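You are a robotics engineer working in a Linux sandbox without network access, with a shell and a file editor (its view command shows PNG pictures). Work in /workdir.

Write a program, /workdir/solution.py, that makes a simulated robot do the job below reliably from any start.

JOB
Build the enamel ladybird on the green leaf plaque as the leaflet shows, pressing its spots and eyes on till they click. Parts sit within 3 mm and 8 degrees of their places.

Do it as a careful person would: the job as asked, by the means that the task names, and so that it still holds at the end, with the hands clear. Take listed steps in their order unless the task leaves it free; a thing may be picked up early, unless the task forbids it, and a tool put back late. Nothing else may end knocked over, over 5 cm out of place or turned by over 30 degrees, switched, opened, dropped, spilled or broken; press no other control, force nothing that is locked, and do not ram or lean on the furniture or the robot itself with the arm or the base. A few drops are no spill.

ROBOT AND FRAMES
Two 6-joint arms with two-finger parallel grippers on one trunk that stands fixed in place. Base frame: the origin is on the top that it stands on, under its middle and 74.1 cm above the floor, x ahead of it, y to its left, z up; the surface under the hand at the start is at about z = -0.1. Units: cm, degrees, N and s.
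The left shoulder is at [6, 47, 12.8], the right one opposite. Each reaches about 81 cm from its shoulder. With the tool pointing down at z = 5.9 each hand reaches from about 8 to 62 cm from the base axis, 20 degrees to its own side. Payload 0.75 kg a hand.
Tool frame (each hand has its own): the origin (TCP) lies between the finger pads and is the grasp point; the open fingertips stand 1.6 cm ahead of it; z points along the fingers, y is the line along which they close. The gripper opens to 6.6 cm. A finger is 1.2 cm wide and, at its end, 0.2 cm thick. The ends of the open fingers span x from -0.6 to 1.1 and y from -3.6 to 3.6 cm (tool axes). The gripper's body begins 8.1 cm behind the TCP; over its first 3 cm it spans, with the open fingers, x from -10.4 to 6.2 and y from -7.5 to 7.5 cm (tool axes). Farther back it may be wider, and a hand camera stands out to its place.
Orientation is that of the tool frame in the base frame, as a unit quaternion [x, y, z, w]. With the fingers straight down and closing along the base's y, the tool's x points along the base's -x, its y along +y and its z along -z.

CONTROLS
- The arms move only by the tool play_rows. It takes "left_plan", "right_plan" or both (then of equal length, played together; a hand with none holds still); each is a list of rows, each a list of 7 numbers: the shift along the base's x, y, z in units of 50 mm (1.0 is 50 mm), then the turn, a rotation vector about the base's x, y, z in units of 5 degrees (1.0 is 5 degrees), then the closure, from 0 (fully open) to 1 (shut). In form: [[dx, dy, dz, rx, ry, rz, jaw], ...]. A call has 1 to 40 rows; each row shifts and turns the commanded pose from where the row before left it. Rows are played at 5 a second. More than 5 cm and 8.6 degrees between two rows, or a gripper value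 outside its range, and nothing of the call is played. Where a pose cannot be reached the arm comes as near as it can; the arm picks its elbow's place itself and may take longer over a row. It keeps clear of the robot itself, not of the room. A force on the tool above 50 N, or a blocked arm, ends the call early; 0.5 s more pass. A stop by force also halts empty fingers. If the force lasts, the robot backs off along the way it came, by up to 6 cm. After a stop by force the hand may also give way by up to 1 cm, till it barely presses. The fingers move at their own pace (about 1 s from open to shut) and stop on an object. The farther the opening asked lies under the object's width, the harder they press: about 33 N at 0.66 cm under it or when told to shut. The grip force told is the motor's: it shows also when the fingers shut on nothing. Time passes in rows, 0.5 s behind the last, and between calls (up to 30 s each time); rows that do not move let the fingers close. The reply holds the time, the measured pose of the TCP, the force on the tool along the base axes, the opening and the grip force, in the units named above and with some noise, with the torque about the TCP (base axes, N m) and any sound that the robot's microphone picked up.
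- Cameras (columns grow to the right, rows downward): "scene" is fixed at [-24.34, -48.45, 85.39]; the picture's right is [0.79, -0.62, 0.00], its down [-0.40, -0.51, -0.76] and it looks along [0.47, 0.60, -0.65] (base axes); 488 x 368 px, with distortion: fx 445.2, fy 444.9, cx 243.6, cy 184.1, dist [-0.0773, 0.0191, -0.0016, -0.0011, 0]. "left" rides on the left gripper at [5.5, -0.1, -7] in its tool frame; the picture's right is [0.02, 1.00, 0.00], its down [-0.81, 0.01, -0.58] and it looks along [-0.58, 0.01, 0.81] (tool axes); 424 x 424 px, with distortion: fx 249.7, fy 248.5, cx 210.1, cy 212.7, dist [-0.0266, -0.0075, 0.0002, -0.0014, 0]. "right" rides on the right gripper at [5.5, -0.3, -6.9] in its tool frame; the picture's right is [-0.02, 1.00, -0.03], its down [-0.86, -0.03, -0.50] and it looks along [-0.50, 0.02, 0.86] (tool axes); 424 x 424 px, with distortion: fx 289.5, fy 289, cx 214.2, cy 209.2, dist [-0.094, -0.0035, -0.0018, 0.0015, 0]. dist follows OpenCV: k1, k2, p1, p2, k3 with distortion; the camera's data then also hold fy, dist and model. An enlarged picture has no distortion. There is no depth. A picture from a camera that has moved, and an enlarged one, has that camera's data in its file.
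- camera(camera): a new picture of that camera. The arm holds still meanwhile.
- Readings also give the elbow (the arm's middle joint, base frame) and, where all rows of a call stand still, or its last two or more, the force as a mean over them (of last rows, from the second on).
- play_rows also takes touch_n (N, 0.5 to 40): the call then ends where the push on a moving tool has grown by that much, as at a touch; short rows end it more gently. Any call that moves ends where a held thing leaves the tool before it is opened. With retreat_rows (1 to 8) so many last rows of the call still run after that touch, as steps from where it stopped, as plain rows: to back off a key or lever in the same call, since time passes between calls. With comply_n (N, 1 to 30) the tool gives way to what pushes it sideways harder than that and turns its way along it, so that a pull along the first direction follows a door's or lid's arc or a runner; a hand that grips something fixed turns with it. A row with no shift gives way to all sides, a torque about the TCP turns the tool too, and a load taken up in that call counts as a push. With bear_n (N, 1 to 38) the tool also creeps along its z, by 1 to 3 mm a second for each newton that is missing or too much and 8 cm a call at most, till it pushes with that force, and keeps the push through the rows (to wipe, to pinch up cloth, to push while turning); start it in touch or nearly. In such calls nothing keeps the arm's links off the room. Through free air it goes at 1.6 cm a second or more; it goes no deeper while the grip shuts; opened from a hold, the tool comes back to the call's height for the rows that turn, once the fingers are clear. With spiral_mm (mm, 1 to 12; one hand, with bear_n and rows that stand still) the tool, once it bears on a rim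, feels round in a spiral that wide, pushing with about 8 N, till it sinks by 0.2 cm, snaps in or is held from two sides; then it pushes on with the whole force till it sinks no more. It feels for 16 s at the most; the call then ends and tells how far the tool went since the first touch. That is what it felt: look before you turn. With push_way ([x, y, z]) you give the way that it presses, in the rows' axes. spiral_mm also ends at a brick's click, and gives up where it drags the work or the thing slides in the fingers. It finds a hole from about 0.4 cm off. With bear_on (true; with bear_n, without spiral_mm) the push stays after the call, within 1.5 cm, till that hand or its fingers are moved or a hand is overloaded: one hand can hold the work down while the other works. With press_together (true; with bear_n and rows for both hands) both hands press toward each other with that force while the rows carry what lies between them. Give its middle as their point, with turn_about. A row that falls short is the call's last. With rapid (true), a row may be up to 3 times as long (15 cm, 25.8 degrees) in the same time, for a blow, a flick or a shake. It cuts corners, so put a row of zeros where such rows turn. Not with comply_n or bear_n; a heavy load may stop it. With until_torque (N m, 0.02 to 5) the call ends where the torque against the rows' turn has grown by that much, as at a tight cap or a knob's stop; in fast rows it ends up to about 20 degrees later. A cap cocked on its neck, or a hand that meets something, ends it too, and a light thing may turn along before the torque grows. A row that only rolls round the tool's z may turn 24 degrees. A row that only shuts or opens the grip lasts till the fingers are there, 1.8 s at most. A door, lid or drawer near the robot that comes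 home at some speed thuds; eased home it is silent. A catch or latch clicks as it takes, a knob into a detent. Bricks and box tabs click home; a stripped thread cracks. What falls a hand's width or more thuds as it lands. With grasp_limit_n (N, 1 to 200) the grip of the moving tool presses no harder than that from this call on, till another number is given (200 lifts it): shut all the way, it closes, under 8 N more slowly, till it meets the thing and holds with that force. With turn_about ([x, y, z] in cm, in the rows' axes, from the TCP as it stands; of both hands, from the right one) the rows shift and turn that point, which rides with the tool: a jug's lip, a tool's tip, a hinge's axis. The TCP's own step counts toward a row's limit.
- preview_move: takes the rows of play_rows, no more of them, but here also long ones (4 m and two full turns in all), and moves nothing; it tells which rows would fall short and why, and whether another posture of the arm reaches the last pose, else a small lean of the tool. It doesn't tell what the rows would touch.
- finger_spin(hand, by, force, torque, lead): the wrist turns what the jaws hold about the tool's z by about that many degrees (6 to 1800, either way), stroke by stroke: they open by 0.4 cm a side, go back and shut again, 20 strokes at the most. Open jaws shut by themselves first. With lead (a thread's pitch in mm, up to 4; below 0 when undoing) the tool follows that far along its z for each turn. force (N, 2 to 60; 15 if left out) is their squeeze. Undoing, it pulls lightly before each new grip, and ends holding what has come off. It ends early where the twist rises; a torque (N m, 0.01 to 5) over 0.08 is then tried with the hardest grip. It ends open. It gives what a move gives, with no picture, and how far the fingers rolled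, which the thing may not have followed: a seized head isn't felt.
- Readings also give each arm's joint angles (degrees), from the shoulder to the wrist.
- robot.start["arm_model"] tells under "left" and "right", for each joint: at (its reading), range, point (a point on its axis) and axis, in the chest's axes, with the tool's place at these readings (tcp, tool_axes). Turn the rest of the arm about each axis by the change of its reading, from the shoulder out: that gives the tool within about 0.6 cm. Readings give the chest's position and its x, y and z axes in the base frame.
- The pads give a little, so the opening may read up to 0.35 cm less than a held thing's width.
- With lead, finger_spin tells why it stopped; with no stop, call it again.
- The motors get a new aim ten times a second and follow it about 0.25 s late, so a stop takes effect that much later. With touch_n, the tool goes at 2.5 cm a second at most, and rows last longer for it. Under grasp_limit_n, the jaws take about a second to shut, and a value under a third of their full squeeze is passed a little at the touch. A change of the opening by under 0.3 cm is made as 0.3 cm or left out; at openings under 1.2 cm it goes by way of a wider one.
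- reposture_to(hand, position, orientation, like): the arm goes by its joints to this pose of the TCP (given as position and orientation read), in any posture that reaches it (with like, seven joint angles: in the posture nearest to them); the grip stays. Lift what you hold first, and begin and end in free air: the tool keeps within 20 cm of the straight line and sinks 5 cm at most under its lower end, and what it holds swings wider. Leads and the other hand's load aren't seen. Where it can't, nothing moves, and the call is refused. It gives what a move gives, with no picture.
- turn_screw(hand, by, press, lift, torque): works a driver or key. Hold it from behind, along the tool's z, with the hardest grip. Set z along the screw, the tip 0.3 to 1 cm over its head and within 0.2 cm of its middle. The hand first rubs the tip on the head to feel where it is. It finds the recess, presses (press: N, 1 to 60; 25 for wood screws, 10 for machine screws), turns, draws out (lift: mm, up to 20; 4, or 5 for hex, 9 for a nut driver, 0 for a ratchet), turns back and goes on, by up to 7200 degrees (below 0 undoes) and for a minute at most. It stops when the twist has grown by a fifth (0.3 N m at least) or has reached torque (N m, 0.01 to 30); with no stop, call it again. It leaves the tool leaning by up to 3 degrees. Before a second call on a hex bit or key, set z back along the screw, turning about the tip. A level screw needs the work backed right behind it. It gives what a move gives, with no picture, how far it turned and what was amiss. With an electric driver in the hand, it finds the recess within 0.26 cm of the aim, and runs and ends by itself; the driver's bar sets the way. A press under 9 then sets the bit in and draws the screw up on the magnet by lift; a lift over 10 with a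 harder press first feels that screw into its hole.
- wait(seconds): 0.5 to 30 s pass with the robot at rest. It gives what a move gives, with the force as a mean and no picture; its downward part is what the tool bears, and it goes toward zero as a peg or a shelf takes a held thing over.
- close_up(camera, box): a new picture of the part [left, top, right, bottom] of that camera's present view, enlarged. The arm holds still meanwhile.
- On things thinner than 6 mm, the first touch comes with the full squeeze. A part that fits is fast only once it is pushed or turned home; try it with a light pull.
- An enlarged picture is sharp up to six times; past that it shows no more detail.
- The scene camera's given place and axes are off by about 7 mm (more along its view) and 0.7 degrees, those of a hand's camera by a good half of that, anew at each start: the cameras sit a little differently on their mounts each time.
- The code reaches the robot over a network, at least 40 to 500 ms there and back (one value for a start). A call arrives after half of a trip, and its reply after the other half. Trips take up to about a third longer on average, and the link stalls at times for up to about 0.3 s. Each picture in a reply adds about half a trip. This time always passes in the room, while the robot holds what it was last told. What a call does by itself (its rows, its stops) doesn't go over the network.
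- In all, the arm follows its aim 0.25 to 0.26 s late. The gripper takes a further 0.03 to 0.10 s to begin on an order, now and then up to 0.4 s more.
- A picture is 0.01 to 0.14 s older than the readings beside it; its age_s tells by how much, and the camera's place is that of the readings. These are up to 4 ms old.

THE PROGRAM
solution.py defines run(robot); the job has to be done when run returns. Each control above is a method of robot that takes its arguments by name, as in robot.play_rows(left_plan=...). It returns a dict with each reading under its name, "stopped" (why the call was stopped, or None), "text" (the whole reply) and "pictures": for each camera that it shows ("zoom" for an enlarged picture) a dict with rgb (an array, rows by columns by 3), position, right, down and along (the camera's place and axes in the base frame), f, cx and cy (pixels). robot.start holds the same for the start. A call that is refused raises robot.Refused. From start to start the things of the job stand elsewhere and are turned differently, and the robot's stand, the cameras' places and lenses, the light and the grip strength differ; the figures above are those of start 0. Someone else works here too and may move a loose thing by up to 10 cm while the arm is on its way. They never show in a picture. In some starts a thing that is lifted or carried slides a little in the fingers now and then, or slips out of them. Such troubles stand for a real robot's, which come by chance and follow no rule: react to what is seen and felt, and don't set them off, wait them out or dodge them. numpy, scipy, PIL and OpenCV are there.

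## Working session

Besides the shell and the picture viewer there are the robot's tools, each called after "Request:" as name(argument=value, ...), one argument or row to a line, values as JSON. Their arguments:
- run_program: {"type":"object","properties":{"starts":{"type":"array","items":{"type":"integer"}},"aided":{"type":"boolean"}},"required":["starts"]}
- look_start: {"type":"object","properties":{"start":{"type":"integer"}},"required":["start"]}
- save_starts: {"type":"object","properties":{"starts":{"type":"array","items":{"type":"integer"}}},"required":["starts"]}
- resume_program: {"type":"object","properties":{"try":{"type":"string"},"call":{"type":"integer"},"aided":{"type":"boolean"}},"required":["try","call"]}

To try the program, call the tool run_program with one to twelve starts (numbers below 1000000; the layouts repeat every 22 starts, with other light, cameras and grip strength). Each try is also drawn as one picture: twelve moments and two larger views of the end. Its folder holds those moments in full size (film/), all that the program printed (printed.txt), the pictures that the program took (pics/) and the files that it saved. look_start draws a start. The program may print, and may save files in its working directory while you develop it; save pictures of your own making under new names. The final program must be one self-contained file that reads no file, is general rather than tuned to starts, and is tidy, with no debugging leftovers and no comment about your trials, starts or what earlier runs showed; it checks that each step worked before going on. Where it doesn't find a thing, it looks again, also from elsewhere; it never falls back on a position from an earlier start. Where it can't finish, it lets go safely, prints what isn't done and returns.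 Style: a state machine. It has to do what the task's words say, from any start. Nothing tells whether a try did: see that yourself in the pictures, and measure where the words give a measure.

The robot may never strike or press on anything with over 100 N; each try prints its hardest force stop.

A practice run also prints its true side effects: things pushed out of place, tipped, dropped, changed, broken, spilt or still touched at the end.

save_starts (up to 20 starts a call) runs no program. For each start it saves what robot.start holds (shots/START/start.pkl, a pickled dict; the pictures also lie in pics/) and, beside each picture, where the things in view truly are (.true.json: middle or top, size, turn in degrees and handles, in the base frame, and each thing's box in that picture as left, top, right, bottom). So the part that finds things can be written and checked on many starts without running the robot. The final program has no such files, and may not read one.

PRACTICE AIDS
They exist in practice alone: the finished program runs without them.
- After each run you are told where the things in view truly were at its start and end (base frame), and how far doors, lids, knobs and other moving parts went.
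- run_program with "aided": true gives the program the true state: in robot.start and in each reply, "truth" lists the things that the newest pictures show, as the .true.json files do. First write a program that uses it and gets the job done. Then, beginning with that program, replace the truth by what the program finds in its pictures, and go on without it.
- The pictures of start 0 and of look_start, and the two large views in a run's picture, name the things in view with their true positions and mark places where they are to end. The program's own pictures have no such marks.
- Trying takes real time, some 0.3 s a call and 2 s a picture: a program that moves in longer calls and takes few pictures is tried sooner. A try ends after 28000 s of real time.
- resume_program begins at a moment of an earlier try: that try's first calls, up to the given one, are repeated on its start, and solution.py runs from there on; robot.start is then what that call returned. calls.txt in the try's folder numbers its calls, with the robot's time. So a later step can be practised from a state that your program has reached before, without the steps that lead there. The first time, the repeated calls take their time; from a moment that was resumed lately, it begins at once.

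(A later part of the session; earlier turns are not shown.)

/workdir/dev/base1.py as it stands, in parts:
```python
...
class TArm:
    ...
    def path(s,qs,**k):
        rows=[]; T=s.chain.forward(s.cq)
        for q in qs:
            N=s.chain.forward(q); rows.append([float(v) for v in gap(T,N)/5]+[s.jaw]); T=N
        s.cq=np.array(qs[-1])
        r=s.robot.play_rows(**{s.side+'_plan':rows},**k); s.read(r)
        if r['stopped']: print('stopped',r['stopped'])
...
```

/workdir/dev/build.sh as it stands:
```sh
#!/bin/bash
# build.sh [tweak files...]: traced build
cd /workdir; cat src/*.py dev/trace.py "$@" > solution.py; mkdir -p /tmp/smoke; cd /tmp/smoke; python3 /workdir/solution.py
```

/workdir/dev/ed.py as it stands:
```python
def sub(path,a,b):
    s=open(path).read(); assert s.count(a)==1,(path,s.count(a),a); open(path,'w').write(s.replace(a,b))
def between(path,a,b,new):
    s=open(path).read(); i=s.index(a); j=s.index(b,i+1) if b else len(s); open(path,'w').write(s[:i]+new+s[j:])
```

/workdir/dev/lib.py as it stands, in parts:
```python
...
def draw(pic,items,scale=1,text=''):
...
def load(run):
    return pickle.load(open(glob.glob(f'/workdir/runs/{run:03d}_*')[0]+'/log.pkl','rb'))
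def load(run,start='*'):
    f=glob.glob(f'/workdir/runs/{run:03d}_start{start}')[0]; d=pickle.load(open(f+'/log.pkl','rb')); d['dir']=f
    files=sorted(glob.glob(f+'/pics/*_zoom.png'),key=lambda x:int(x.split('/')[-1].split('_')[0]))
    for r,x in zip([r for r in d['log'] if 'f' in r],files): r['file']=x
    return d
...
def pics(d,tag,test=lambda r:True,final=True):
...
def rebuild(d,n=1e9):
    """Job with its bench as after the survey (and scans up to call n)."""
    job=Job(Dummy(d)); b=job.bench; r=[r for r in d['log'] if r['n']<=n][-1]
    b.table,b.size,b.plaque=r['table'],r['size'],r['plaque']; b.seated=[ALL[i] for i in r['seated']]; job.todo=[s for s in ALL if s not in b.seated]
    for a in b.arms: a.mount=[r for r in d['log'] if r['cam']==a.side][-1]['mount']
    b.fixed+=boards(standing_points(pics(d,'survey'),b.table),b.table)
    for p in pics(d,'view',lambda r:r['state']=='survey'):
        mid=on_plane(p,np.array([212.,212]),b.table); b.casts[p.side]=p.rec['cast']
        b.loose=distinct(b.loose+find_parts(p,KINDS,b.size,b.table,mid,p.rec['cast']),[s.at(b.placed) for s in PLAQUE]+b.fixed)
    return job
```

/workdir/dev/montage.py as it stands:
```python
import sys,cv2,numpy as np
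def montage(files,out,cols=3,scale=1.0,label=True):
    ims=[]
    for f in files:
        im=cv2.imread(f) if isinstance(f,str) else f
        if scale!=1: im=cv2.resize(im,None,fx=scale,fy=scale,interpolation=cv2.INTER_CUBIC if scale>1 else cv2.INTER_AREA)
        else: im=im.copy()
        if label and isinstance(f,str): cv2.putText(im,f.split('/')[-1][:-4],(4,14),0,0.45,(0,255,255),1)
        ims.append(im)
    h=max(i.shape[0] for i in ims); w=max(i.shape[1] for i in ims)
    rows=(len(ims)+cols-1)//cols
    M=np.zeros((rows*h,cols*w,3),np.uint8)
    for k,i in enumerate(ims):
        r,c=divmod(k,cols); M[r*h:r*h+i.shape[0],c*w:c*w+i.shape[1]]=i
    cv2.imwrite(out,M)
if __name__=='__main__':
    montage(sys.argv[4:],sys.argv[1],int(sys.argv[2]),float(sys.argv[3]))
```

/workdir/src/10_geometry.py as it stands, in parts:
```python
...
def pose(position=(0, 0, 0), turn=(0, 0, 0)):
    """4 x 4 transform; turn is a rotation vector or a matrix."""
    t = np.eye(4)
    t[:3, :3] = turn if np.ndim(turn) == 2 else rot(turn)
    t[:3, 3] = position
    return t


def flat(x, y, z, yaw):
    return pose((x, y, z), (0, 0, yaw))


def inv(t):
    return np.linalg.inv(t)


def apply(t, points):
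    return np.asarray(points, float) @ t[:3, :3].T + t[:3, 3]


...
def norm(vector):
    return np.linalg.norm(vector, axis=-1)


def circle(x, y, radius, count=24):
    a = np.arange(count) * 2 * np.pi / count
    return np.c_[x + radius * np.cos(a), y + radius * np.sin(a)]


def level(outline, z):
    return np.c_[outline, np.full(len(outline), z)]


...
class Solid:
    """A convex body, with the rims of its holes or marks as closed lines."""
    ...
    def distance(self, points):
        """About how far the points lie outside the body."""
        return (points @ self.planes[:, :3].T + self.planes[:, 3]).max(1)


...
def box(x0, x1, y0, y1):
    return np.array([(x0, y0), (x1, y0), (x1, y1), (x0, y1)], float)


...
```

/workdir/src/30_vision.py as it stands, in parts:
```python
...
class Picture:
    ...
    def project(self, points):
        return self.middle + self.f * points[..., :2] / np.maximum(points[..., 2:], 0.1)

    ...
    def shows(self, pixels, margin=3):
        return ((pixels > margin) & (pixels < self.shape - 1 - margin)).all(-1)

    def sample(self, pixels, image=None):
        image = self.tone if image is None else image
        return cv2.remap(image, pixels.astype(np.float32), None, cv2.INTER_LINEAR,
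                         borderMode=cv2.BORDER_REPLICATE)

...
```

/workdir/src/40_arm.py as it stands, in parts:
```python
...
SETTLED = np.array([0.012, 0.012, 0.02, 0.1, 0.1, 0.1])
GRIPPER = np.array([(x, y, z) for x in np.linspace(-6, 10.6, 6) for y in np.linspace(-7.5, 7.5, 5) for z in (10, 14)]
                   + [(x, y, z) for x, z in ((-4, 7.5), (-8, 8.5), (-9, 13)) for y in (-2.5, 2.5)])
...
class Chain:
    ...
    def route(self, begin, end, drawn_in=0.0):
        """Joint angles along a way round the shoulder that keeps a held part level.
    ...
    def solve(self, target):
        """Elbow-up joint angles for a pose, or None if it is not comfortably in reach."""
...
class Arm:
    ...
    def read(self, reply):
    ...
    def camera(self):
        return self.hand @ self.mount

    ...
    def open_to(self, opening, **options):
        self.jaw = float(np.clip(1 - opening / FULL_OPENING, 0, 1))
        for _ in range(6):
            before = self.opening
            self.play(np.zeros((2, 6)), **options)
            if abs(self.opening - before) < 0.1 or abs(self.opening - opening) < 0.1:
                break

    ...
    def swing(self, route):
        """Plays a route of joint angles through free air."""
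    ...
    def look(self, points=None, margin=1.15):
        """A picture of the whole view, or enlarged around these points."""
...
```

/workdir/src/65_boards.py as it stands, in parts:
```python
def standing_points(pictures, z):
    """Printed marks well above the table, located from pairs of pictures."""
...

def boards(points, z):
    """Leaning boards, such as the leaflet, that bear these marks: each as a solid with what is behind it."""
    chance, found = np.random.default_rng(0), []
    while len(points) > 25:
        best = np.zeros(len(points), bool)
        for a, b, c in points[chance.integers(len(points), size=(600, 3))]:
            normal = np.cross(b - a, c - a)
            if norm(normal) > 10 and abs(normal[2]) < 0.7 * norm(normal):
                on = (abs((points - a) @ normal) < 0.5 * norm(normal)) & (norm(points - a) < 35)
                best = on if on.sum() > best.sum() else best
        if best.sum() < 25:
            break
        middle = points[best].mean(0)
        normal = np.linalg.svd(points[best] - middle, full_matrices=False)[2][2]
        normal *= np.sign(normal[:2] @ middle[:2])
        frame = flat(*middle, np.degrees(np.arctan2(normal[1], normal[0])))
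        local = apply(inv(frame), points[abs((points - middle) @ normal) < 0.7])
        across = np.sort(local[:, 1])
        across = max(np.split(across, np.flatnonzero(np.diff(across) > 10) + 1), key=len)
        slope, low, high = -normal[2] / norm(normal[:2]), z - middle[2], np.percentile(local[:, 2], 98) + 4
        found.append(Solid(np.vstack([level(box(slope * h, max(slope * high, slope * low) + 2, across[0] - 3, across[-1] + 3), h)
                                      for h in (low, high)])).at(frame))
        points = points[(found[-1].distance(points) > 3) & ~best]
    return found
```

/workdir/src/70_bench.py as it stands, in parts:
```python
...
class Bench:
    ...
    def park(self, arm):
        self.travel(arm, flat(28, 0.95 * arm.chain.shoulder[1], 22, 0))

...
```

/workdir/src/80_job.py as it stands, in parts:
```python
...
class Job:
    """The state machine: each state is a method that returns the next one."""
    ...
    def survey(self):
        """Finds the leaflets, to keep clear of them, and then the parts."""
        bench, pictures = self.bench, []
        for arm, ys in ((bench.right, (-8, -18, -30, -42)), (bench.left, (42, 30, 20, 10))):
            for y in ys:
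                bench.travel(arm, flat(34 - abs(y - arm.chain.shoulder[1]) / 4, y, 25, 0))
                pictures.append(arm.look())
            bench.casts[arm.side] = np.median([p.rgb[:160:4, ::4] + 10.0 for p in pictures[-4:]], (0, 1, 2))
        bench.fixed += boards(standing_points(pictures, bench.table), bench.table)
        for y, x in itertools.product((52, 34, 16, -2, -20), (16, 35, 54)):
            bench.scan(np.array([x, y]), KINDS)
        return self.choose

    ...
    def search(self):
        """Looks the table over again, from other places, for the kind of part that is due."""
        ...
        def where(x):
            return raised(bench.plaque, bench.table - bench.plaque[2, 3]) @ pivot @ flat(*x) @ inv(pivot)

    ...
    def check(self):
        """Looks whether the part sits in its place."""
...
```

View /workdir/view/m.png

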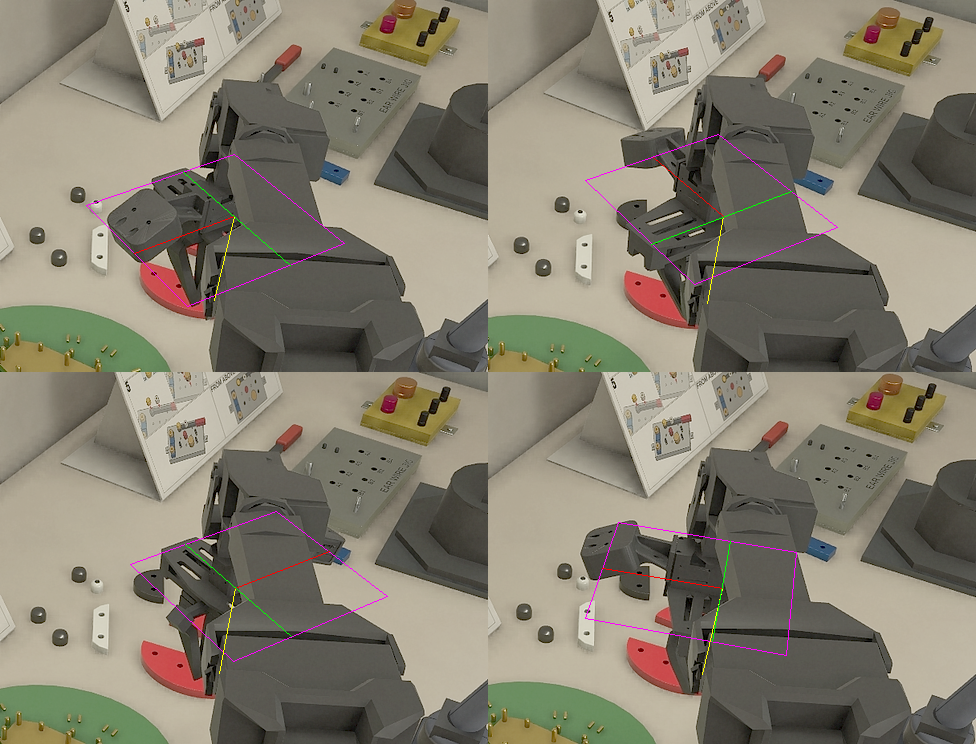

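```bash
cd /workdir && cat > dev/tw.py <<'E'
def survey(job):
    b=job.bench; L,R=b.left,b.right; out=[]
    for a in b.arms: b.park(a)
    T=flat(30,24,14,-90)@pose(turn=(0,-45,0)); L.swing(L.chain.route(L.joints,L.chain.solve(T)))
    for yaw in (0,90,180,135):
        R.swing(R.chain.route(R.joints,R.chain.solve(flat(30,-6,12,yaw)))); R.open_to(2.1 if yaw!=180 else 6.6)
        p=L.look(apply(R.hand,[(0,0,-1),(0,0,27)]),1.1); out.append((p.rgb,p.f,p.middle,p.camera,R.hand))
    pickle.dump(out,open('grip.pkl','wb'))
Job.survey=survey
E
dev/build.sh dev/tw.py
cat > dev/t6.py <<'E'
from lib import *
ims=[]
for rgb,f,mid,cam,H in pickle.load(open('runs/017_start1/grip.pkl','rb')):
    T=inv(cam)@pose(H[:3,3]); k=1.2
    im=cv2.resize((255*(rgb[:,:,::-1]/255.)**.6).astype(np.uint8),None,fx=k,fy=k)
    for x in range(-12,13,2):
        for z in range(0,27,2):
            c=apply(T,[x,0,z]); u=((mid+f*c[:2]/c[2])*k).astype(int); cv2.circle(im,tuple(map(int,u)),1,(0,0,255) if x%10==0 or z%10==0 else (0,255,255),-1)
    ims.append(im)
cv2.imwrite('view/m.png',np.vstack([np.hstack(ims[:2]),np.hstack(ims[2:])]))
E
```

```text
(no output)
```

Request:
run_program(
  starts=[1],
  aided=true,
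)

```text
start 1: the program ran to its end; ended at 145 s after 69 calls; force stops 0; side effects: none; picture: runs/017_start1/film.png
truly, at the start (base frame, cm): leaf plaque middle [36.3, 17.1, 1.1], turned -95.0 degrees; ladybird leg middle [39.1, 54.2, -0.3], turned -9.0 degrees; ladybird leg middle [34.6, 48.6, -0.3], turned -3.0 degrees; ladybird leg middle [39.8, 40.0, -0.3], turned -5.0 degrees; ladybird leg middle [51.8, 48.6, -0.3], turned 19.0 degrees; ladybird leg middle [45.5, 46.7, -0.3], turned -41.0 degrees; ladybird leg middle [47.6, 41.0, -0.3], turned -6.0 degrees; ladybird feeler middle [39.4, 33.8, -0.3], turned 21.0 degrees; ladybird feeler middle [49.4, 35.2, -0.3], turned -16.0 degrees; right wing case middle [30.3, -3.1, -0.3], turned 95.0 degrees; left wing case middle [29.4, -13.5, -0.3], turned 88.0 degrees; ladybird collar middle [42.3, -5.3, -0.3], turned -64.0 degrees; ladybird head middle [40.8, -16.1, -0.3], turned -65.0 degrees; ladybird spot middle [23.9, 54.6, -0.1], turned 68.0 degrees; ladybird spot middle [25.6, 46.1, -0.1], turned 54.0 degrees; ladybird spot middle [49.8, -13.5, -0.1], turned 99.0 degrees
truly, at the end (base frame, cm): leaf plaque middle [36.3, 17.1, 1.1], turned -95.0 degrees; ladybird leg middle [39.1, 54.2, -0.3], turned -9.0 degrees; ladybird leg middle [34.6, 48.6, -0.3], turned -3.0 degrees; ladybird leg middle [39.8, 40.0, -0.3], turned -5.0 degrees; ladybird leg middle [51.8, 48.6, -0.3], turned 19.0 degrees; ladybird leg middle [45.5, 46.7, -0.3], turned -41.0 degrees; ladybird leg middle [47.6, 41.0, -0.3], turned -6.0 degrees; ladybird feeler middle [39.4, 33.8, -0.3], turned 21.0 degrees; ladybird feeler middle [49.4, 35.2, -0.3], turned -16.0 degrees; right wing case middle [30.3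, -3.1, -0.3], turned 95.0 degrees; left wing case middle [29.4, -13.5, -0.3], turned 88.0 degrees; ladybird collar middle [42.3, -5.3, -0.3], turned -64.0 degrees; ladybird head middle [40.8, -16.1, -0.3], turned -65.0 degrees; ladybird spot middle [23.9, 54.6, -0.1], turned 68.0 degrees; ladybird spot middle [25.6, 46.1, -0.1], turned 54.0 degrees; ladybird spot middle [49.8, -13.5, -0.1], turned 99.0 degrees
82s real
```

```bash
cd /workdir && python3 dev/t6.py
```

```text
(no output)
```

View /workdir/view/m.png

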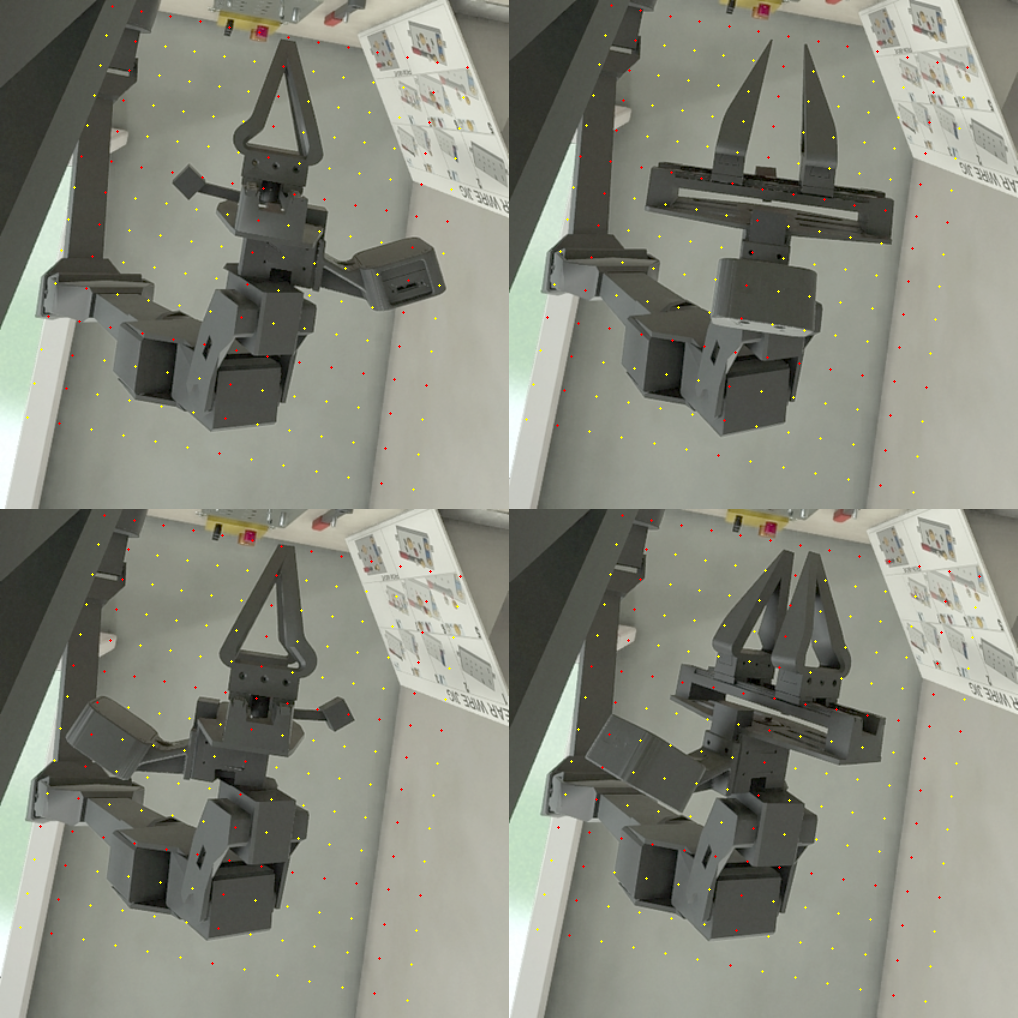

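```bash
cd /workdir && python3 - <<'E'
import sys; sys.path.insert(0,'dev')
from ed import *
between('src/40_arm.py','GRIPPER =','\n\ndef gap','''GRIPPER = np.array([point for block in (
    ((-2.7, 2.7), (-4, 4), (6.5,)),                             # the fingers' roots
    ((-3.2, 0, 3.4), np.linspace(-7.6, 7.6, 7), (8.3, 12.3)),   # their rail
    ((-6.7,), (-1, 1), (8, 10)),                                # the camera
    ((5.5, 8, 10.8), (-2.5, 2.5), (11.5, 16.5)),                # the bracket opposite
    ((-4, 4), (-4, 4), (17, 24)),                               # the wrist
) for point in itertools.product(*block)])
''')
between('src/65_boards.py','def boards(',None,'''def board_edge(pictures, face, mark, way):
    """How far across a board's face goes: to the strongest step in colour just beyond its last mark."""
    across = mark + way * np.arange(-1.5, 7, 0.2)
    grid = apply(face, np.stack(np.broadcast_arrays(0, across, np.arange(1, 14, 0.5)[:, None]), -1))
    steps = np.zeros(len(across) - 4)
    for picture in pictures:
        pixels = picture.project(apply(inv(picture.camera), grid))
        pixels = pixels[picture.shows(pixels).all(1)]
        if len(pixels) > 4:
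            tone = cv2.blur(picture.sample(pixels), (3, 1))
            steps += np.median(norm(tone[:, 4:] - tone[:, :-4]) * (tone[:, 4:] < tone[:, :-4]).any(2), 0)
    return across[2 + steps.argmax()] + 0.5 * way if steps.max() > 10 else mark + 3 * way


def boards(pictures, z):
    """Leaning boards with print on them, such as the leaflet: each as a solid with what is behind it."""
    chance, points, found = np.random.default_rng(0), standing_points(pictures, z), []
    while len(points) > 25:
        best = np.zeros(len(points), bool)
        for a, b, c in points[chance.integers(len(points), size=(600, 3))]:
            normal = np.cross(b - a, c - a)
            if norm(normal) > 10 and abs(normal[2]) < 0.7 * norm(normal):
                on = (abs((points - a) @ normal) < 0.5 * norm(normal)) & (norm(points - a) < 35)
                best = on if on.sum() > best.sum() else best
        if best.sum() < 25:
            break
        middle = points[best].mean(0)
        normal = np.linalg.svd(points[best] - middle, full_matrices=False)[2][2]
        normal *= np.sign(normal[:2] @ middle[:2])
        face = flat(*middle, np.degrees(np.arctan2(normal[1], normal[0])))
        face[:2, 2] = -normal[:2] * normal[2] / norm(normal[:2]) ** 2       # its z runs up the slope
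        face = face @ pose((0, 0, z - middle[2]))
        marks = apply(inv(face), points[abs((points - middle) @ normal) < 0.7])
        across = np.sort(marks[:, 1])
        across = max(np.split(across, np.flatnonzero(np.diff(across) > 10) + 1), key=len)
        sides = board_edge(pictures, face, across[0], -1), board_edge(pictures, face, across[-1], 1)
        top = max(np.percentile(marks[:, 2], 98) + 4, 0.65 * (sides[1] - sides[0]))
        found.append(Solid(apply(face, np.vstack([level(box(0, 2 + (top - height) * norm(face[:2, 2]), *sides), height)
                                                  for height in (0, top)]))))
        points = points[(found[-1].distance(points) > 3) & ~best]
    return found
''')
sub('src/80_job.py','boards(standing_points(pictures, bench.table), bench.table)','boards(pictures, bench.table)')
sub('dev/lib.py',"boards(standing_points(pics(d,'survey'),b.table),b.table)","boards(pics(d,'survey'),b.table)")
E
cat > dev/t4.py <<'E'
from lib import *
ims=[]
for run,st in eval(sys.argv[1]):
    d=load(run,st); P=pics(d,'survey'); z=d['log'][-1]['table']
    k=4; Y,X=np.meshgrid(np.arange(55,-65,-1/k),np.arange(76,36,-1/k)); W=np.dstack([X,Y,0*X+z]); acc=np.zeros(X.shape+(3,)); best=np.zeros(X.shape)
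    for p in P:
        c=apply(inv(p.camera),W); u=p.project(c); ok=p.shows(u)&(c[...,2]>1)
        im=p.sample(u,p.rgb); w=ok*(p.camera[2,3]/norm(c))*np.where((u[...,1]>160)&(im.max(2)<75),.1,1)
        acc[w>best]=im[w>best]; best=np.maximum(best,w)
    im=acc[:,:,::-1].astype(np.uint8).copy()
    B=boards(P,z); print(st,[(round(norm(b.points[0]-b.points[3]),1),round(b.points[4,2]-z)) for b in B])
    for b in B: cv2.polylines(im,[np.c_[(55-b.points[:4,1])*k,(76-b.points[:4,0])*k].astype(np.int32)],True,(255,0,255))
    ims.append(im)
ims+=[ims[0]*0]*(len(ims)%2)
cv2.imwrite('view/m.png',np.vstack([np.hstack(ims[i:i+2]) for i in range(0,len(ims),2)]))
E
python3 dev/t4.py "[(15,s) for s in range(100,108)]" | sed 's/np.float64//g'
```

```text
100 [((42.0), 28), ((18.4), 27)]
101 [((43.9), 29), ((17.0), 31)]
102 [((43.7), 29), ((27.5), 30)]
103 [((43.2), 30), ((14.9), 30)]
104 [((41.6), 28), ((10.7), 28)]
105 [((42.3), 30)]
106 [((41.6), 29), ((17.5), 29)]
107 [((44.9), 29)]
```

View /workdir/view/m.png

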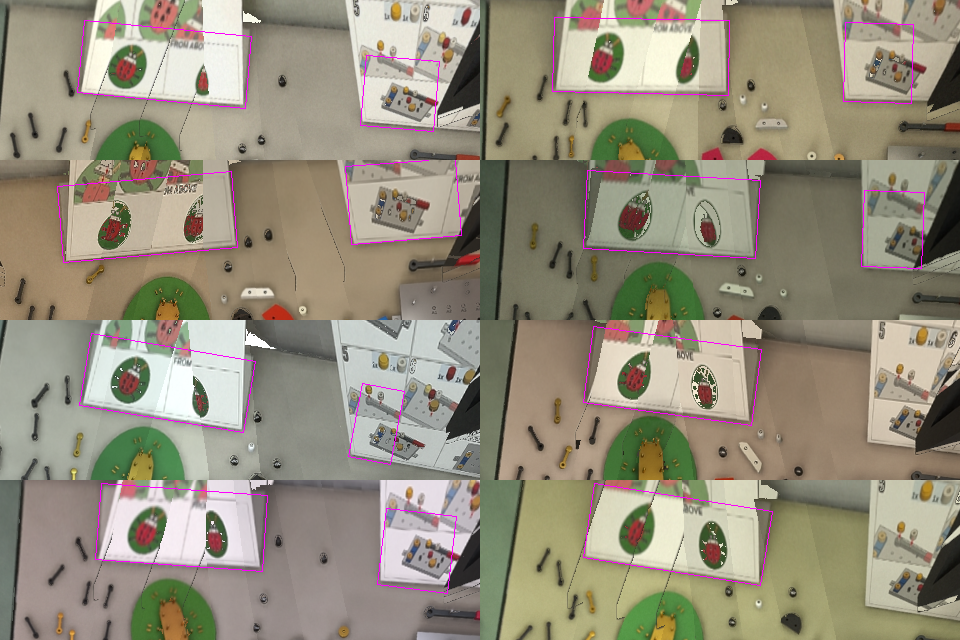

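```bash
cd /workdir && cat > dev/stat.py <<'E'
import sys,re,glob,numpy as np,collections
np.set_printoptions(precision=2,suppress=True,linewidth=200)
S=collections.defaultdict(list)
for f in sorted(glob.glob(f'/workdir/runs/{int(sys.argv[1]):03d}_*/trace.txt')):
    kind='';st=f.split('start')[1].split('/')[0]; L=open(f).read().split('\n'); snaps=[]; wig=0; fits=0
    for i,l in enumerate(L):
        m=re.match(r"\[\d+\] \d+s (\w+) \((\d+), '(.*)'",l)
        if m: state=m[1]; kind=m[3].replace('left ','').replace('right ',''); fits+=state=='fit'
        m=re.match(r'  #(\d+) (\w+) sup ([\d.]+)/\d+ x \[(.*)\]',l)
        if m and not (m[2]=='fitted' and 'fitted' in L[i-1] and L[i-1].split()[0]==l.split()[0]): S[m[2],kind].append((float(m[3]),np.array(m[4].split(),float),st+'#'+m[1]))
        if 'heard: snap' in l: snaps.append(L[i+1].split()[1] if 'push' in L[i+1] else '?')
        wig+='WIGGLE' in l
    print(st,'fits',fits,'wiggles',wig,'snaps',' '.join(snaps))
for k,v in sorted(S.items()):
    if len(sys.argv)>2 and not re.search(sys.argv[2],k[0]): continue
    s=np.array([a[0] for a in v]); X=np.array([a[1] for a in v]); o=np.argsort(s)
    print(*k,len(v),'med',np.median(s).round(2),'low',' '.join(f'{s[i]}:{v[i][2]}' for i in o[:2]),'|x|max',abs(X[s>.55]).max(0))
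E
python3 dev/stat.py 15; echo; grep -E "fitted|STOP|jaws 0.00|^\[.*(pick|fit|lay)" runs/015_start107/trace.txt | awk '/fitted/{if($1==last){next} last=$1} {print}' | sed -n '57,92p' | cut -c1-100
```

```text
100 fits 7 wiggles 0 snaps 
101 fits 20 wiggles 0 snaps 12 8 12 8 12 12 32 32
102 fits 20 wiggles 0 snaps 28 28 24 24 28 28 12 12
103 fits 17 wiggles 0 snaps 20 24 8 16 12
104 fits 5 wiggles 0 snaps 
105 fits 23 wiggles 1 snaps 12 12 8 16 8 12 20 12
106 fits 5 wiggles 0 snaps 
107 fits 11 wiggles 0 snaps 
_sight_loose collar 33 med 0.93 low 0.73:101#855 0.79:101#835 |x|max [0.17 0.25 0.06 0.45]
_sight_loose eye 33 med 0.99 low 0.71:101#1511 0.85:105#1624 |x|max [0.29 0.14 0.08 0.  ]
_sight_loose feeler 36 med 0.86 low 0.8:103#450 0.8:102#461 |x|max [0.09 0.12 0.04 3.59]
_sight_loose head 27 med 0.93 low 0.71:105#1025 0.81:105#1022 |x|max [0.26 0.3  0.09 0.45]
_sight_loose leg 183 med 0.9 low 0.01:105#435 0.06:101#157 |x|max [0.36 1.05 0.07 2.09]
_sight_loose spot 105 med 0.83 low 0.66:101#1001 0.69:101#1219 |x|max [0.28 0.22 0.12 0.  ]
_sight_loose wing case 57 med 0.99 low 0.94:103#574 0.94:107#582 |x|max [0.2  0.22 0.13 2.55]
_sight_plaque collar 15 med 0.8 low 0.73:101#863 0.73:101#867 |x|max [0.07 0.07 0.07 0.44]
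_sight_plaque eye 18 med 0.75 low 0.61:105#1571 0.67:105#1575 |x|max [0.08 0.03 0.12 0.8 ]
_sight_plaque feeler 30 med 0.83 low 0.72:103#496 0.75:103#554 |x|max [0.12 0.1  0.06 0.39]
_sight_plaque head 12 med 0.78 low 0.71:105#1100 0.72:105#1079 |x|max [0.05 0.05 0.07 0.39]
_sight_plaque leg 138 med 0.82 low 0.61:106#223 0.7:103#168 |x|max [0.19 0.14 0.11 0.56]
_sight_plaque spot 69 med 0.82 low 0.66:105#1485 0.67:102#1335 |x|max [0.09 0.06 0.11 0.72]
_sight_plaque wing case 30 med 0.82 low 0.73:101#761 0.73:101#765 |x|max [0.17 0.1  0.09 0.45]
check collar 5 med 0.9 low 0.9:102#794 0.9:103#839 |x|max [0.03 0.02 0.14 0.79 2.48 0.74]
check eye 6 med 1.0 low 1.0:101#1488 1.0:101#1590 |x|max [0.03 0.04 0.09 0.49 0.24 0.75]
check feeler 10 med 0.88 low 0.81:103#497 0.85:101#580 |x|max [0.09 0.1  0.1  3.14 1.39 0.8 ]
check head 4 med 0.94 low 0.86:103#934 0.94:101#987 |x|max [0.06 0.09 0.14 1.46 1.33 0.91]
check leg 45 med 0.89 low 0.77:102#249 0.77:101#386 |x|max [0.08 0.05 0.31 4.35 2.33 2.17]
check spot 23 med 0.8 low 0.69:103#974 0.71:103#1282 |x|max [0.04 0.06 0.1  3.63 3.61 1.38]
check wing case 10 med 0.96 low 0.91:107#614 0.92:107#719 |x|max [0.04 0.04 0.1  0.7  0.52 0.61]
fitted collar 20 med 0.86 low 0.78:101#860 0.81:103#815 |x|max [0.1  0.04 0.1  0.45 1.12 0.6 ]
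fitted eye 23 med 0.87 low 0.72:105#1629 0.76:101#1423 |x|max [0.09 0.04 0.07 0.36 0.93 0.  ]
fitted feeler 32 med 0.92 low 0.83:101#512 0.83:103#522 |x|max [0.09 0.03 0.07 0.18 0.97 0.25]
fitted head 17 med 0.97 low 0.94:101#963 0.94:103#916 |x|max [0.11 0.03 0.31 0.37 0.86 0.75]
fitted leg 157 med 0.89 low 0.66:106#325 0.75:101#279 |x|max [0.13 0.04 0.08 0.43 1.19 0.6 ]
fitted spot 81 med 0.91 low 0.73:102#1008 0.79:101#1332 |x|max [0.13 0.04 0.1  0.13 1.06 0.  ]
fitted wing case 39 med 0.98 low 0.86:102#671 0.89:103#629 |x|max [0.08 0.05 0.05 0.32 0.83 0.83]

[518] 433s pick (8, 'left wing case')
  jaws 0.00 -> 5.28 [ 0.11 -0.06 -0.04 -0.08  0.2   0.25]
  #543 fitted sup 0.97/201 x [-0.05  0.01  0.01  0.12 -0.33  0.15]
[542] 450s lay_aside (8, 'left wing case')
[560] 464s pick (8, 'left wing case')
  jaws 0.00 -> 5.28 [-0.03  0.02 -0.01 -0.02  0.03 -0.02]
  #587 fitted sup 0.99/192 x [ 0.   -0.01  0.01 -0.12 -0.64  0.62]
[586] 482s fit (8, 'left wing case')
  #589 fitted sup 0.93/193 x [-0.01 -0.01  0.02 -0.26 -0.42  0.42]
  #593 fitted sup 0.97/193 x [-0.01 -0.01  0.04 -0.3  -0.41  0.56]
[613] 510s pick (9, 'right wing case')
  jaws 0.00 -> 5.28 [-0.06  0.02 -0.03  0.02  0.11 -0.19]
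  #641 fitted sup 1.00/193 x [ 0.01 -0.02 -0.01 -0.    0.1  -0.01]
[640] 527s lay_aside (9, 'right wing case')
[658] 539s pick (9, 'right wing case')
  jaws 0.00 -> 5.28 [ 0.02 -0.05 -0.03 -0.04 -0.11 -0.05]
  #686 fitted sup 1.00/218 x [-0.05 -0.03 -0.02  0.04 -0.51  0.57]
[685] 556s fit (9, 'right wing case')
  #688 fitted sup 0.98/217 x [-0.07 -0.04  0.01  0.04 -0.26  0.62]
  #692 fitted sup 0.93/218 x [-0.08 -0.05  0.03  0.08 -0.54  0.59]
[718] 591s pick (10, 'collar')
  jaws 0.00 -> 1.74 [-0.04  0.06 -0.02  0.11  0.05 -0.02]
  STOP 743 stopped in row 5 (right hand): the held thing left the tool; the commanded pose is now th
[748] 611s pick (10, 'collar')
  jaws 0.00 -> 1.74 [-0.03 -0.   -0.03 -0.04  0.07  0.09]
  #774 fitted sup 0.93/174 x [ 0.01 -0.01  0.04 -0.01 -0.16 -0.  ]
[773] 626s lay_aside (10, 'collar')
[790] 640s pick (10, 'collar')
  jaws 0.00 -> 1.74 [-0.02 -0.04 -0.05 -0.11  0.05  0.2 ]
  #815 fitted sup 0.84/162 x [-0.07 -0.04 -0.    0.45  0.09  0.03]
[814] 656s fit (10, 'collar')
  #817 fitted sup 0.84/161 x [-0.09 -0.04  0.02  0.29 -0.05  0.14]
  #821 fitted sup 0.91/162 x [-0.09 -0.04  0.03  0.3  -0.36  0.04]
[831] 674s pick (11, 'head')
  jaws 0.00 -> 3.6 [ 0.   -0.02 -0.03 -0.03 -0.01  0.09]
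  #859 fitted sup 0.98/270 x [ 0.05 -0.01 -0.05  0.12 -0.48  0.1 ]
```

```bash
cd /workdir && grep -n -E "^ *(74[0-9]|85[6-9]|86[0-4])[ :.]" runs/015_start107/calls.txt | cut -c1-150 | head -5; python3 - <<'E'
import sys; sys.path.insert(0,'dev')
from lib import *
d=load(15,107); P=pics(d,'.',lambda r:r['state']=='lost' or r['n'] in (740,741,859))
print([(p.n,p.side) for p in P])
ims=[draw(p,[],.7,str(p.n)) for p in P][:6]; ims+=[ims[0]*0]*(6-len(ims))
cv2.imwrite('view/m.png',np.vstack([np.hstack(ims[:3]),np.hstack(ims[3:])]))
for p in P: print(p.n,[(t['name'],t['centre'],t['tilt']) for t in p.rec['truth'] if 'head' in t['name'] or 'collar' in t['name']])
E
grep -B3 -A3 -E "relocate" runs/015_start101/trace.txt runs/015_start105/trace.txt | cut -c1-170 | cut -d/ -f3- 
```

```text
740:740 1016.0 s play_rows
741:741 1017.0 s play_rows
742:742 1019.1 s play_rows
743:743 1021.2 s play_rows
744:744 1023.3 s play_rows
[(740, 'right'), (749, 'right'), (859, 'right'), (864, 'left'), (868, 'right'), (870, 'right'), (872, 'right'), (874, 'right')]
740 [('ladybird collar', [33.6, -10.7, 0.0], 0), ('ladybird head', [40.6, -23.3, 0.0], 0)]
749 [('ladybird collar', [32.3, -9.9, 0.0], 0), ('ladybird head', [40.6, -23.3, 0.0], 0)]
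859 [('ladybird collar', [38.3, 9.0, 1.9], 0), ('ladybird head', [40.8, -23.2, 6.7], 2)]
864 [('ladybird collar', [38.3, 9.0, 1.9], 0), ('ladybird head', [34.6, -12.6, 0.0], 0)]
868 [('ladybird collar', [38.3, 9.0, 1.9], 0), ('ladybird head', [34.6, -12.6, 0.0], 0)]
870 [('ladybird collar', [38.3, 9.0, 1.9], 0), ('ladybird head', [34.6, -12.6, 0.0], 0)]
872 [('ladybird collar', [38.3, 9.0, 1.9], 0), ('ladybird head', [34.6, -12.6, 0.0], 0)]
874 [('ladybird collar', [38.3, 9.0, 1.9], 0), ('ladybird head', [34.6, -12.6, 0.0], 0)]
trace.txt-[149] 155s pick (1, 'leg')
trace.txt-  #154 _sight_loose sup 0.86/161 x [ 0.06  0.01 -0.02  0.72]
trace.txt-  #157 _sight_loose sup 0.06/176 x [0.47 0.42 0.   1.65]
trace.txt:[156] 163s relocate (1, 'leg')
trace.txt-   2 ['collar 45,-18 1.83', 'eye 49,-16 1.70', 'eye 51,-11 1.67', 'feeler 39,32 1.75', 'feeler 49,49 1.68', 'head 42,-8 1.86', 'left wing case
trace.txt-[161] 167s choose (1, 'leg')
trace.txt-   left [30.35 50.07  0.21] yaw -152 grip 180 lean -0 None
--
trace.txt-   left [36.09 45.34 -0.17] yaw -15 grip 0 lean -0 None
trace.txt-[431] 348s pick (3, 'leg')
trace.txt-  #435 _sight_loose sup 0.01/196 x [ 0.12 -0.63  0.    2.31]
trace.txt:[434] 351s relocate (3, 'leg')
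trace.txt-   1 ['collar 42,-13 1.88', 'eye 46,-20 1.77', 'eye 47,-15 1.71', 'feeler 53,36 1.82', 'feeler 42,34 1.80', 'head 34,-22 1.82', 'left wing cas
trace.txt-[437] 354s choose (3, 'leg')
trace.txt-   left [29.31 44.47 -0.17] yaw -20 grip 0 lean -0 None
```

View /workdir/view/m.png

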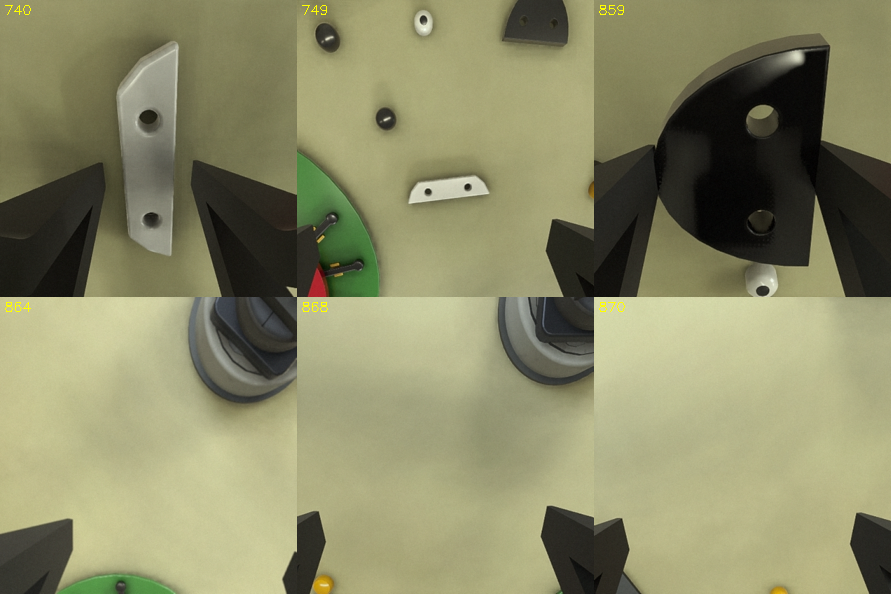

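```bash
cd /workdir && python3 - <<'E'
import re,glob,numpy as np,cv2
R=[]
for f in sorted(glob.glob('runs/015_*/trace.txt')):
    for l in open(f):
        m=re.match(r'  #(\d+) check sup ([\d.]+)/\d+ x \[(.*)\]',l)
        if m: R.append((np.array(m[3].split(),float),f.replace('trace.txt',f'ov/{int(m[1]):04d}check.png'),m[2]))
R.sort(key=lambda r:-abs(r[0][2]))
for r in R[:6]: print(r)
F=[r[1] for r in R[:2]]+['runs/015_start106/ov/0223_sight_plaque.png','runs/015_start105/ov/1571_sight_plaque.png','runs/015_start101/ov/1001_sight_loose.png','runs/015_start103/ov/0974check.png']
ims=[cv2.resize(cv2.imread(f),None,fx=.8,fy=.8,interpolation=cv2.INTER_AREA) for f in F]
cv2.imwrite('view/m.png',np.vstack([np.hstack(ims[:3]),np.hstack(ims[3:])]))
E
```

```text
(array([ 0.07, -0.  , -0.31,  0.71, -1.25, -0.43]), 'runs/015_start100/ov/0520check.png', '0.89')
(array([ 0.08,  0.02, -0.24,  1.12, -1.12, -0.44]), 'runs/015_start103/ov/0365check.png', '0.90')
(array([ 0.03, -0.02, -0.23, -2.12, -1.3 ,  0.24]), 'runs/015_start103/ov/0281check.png', '0.88')
(array([ 0.06,  0.02, -0.2 , -1.24, -0.27, -1.26]), 'runs/015_start102/ov/0304check.png', '0.92')
(array([ 0.04, -0.02, -0.19,  1.19, -0.95, -0.31]), 'runs/015_start104/ov/0195check.png', '0.88')
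(array([ 0.04,  0.02, -0.16, -1.59, -1.  , -0.26]), 'runs/015_start102/ov/0407check.png', '0.91')
```

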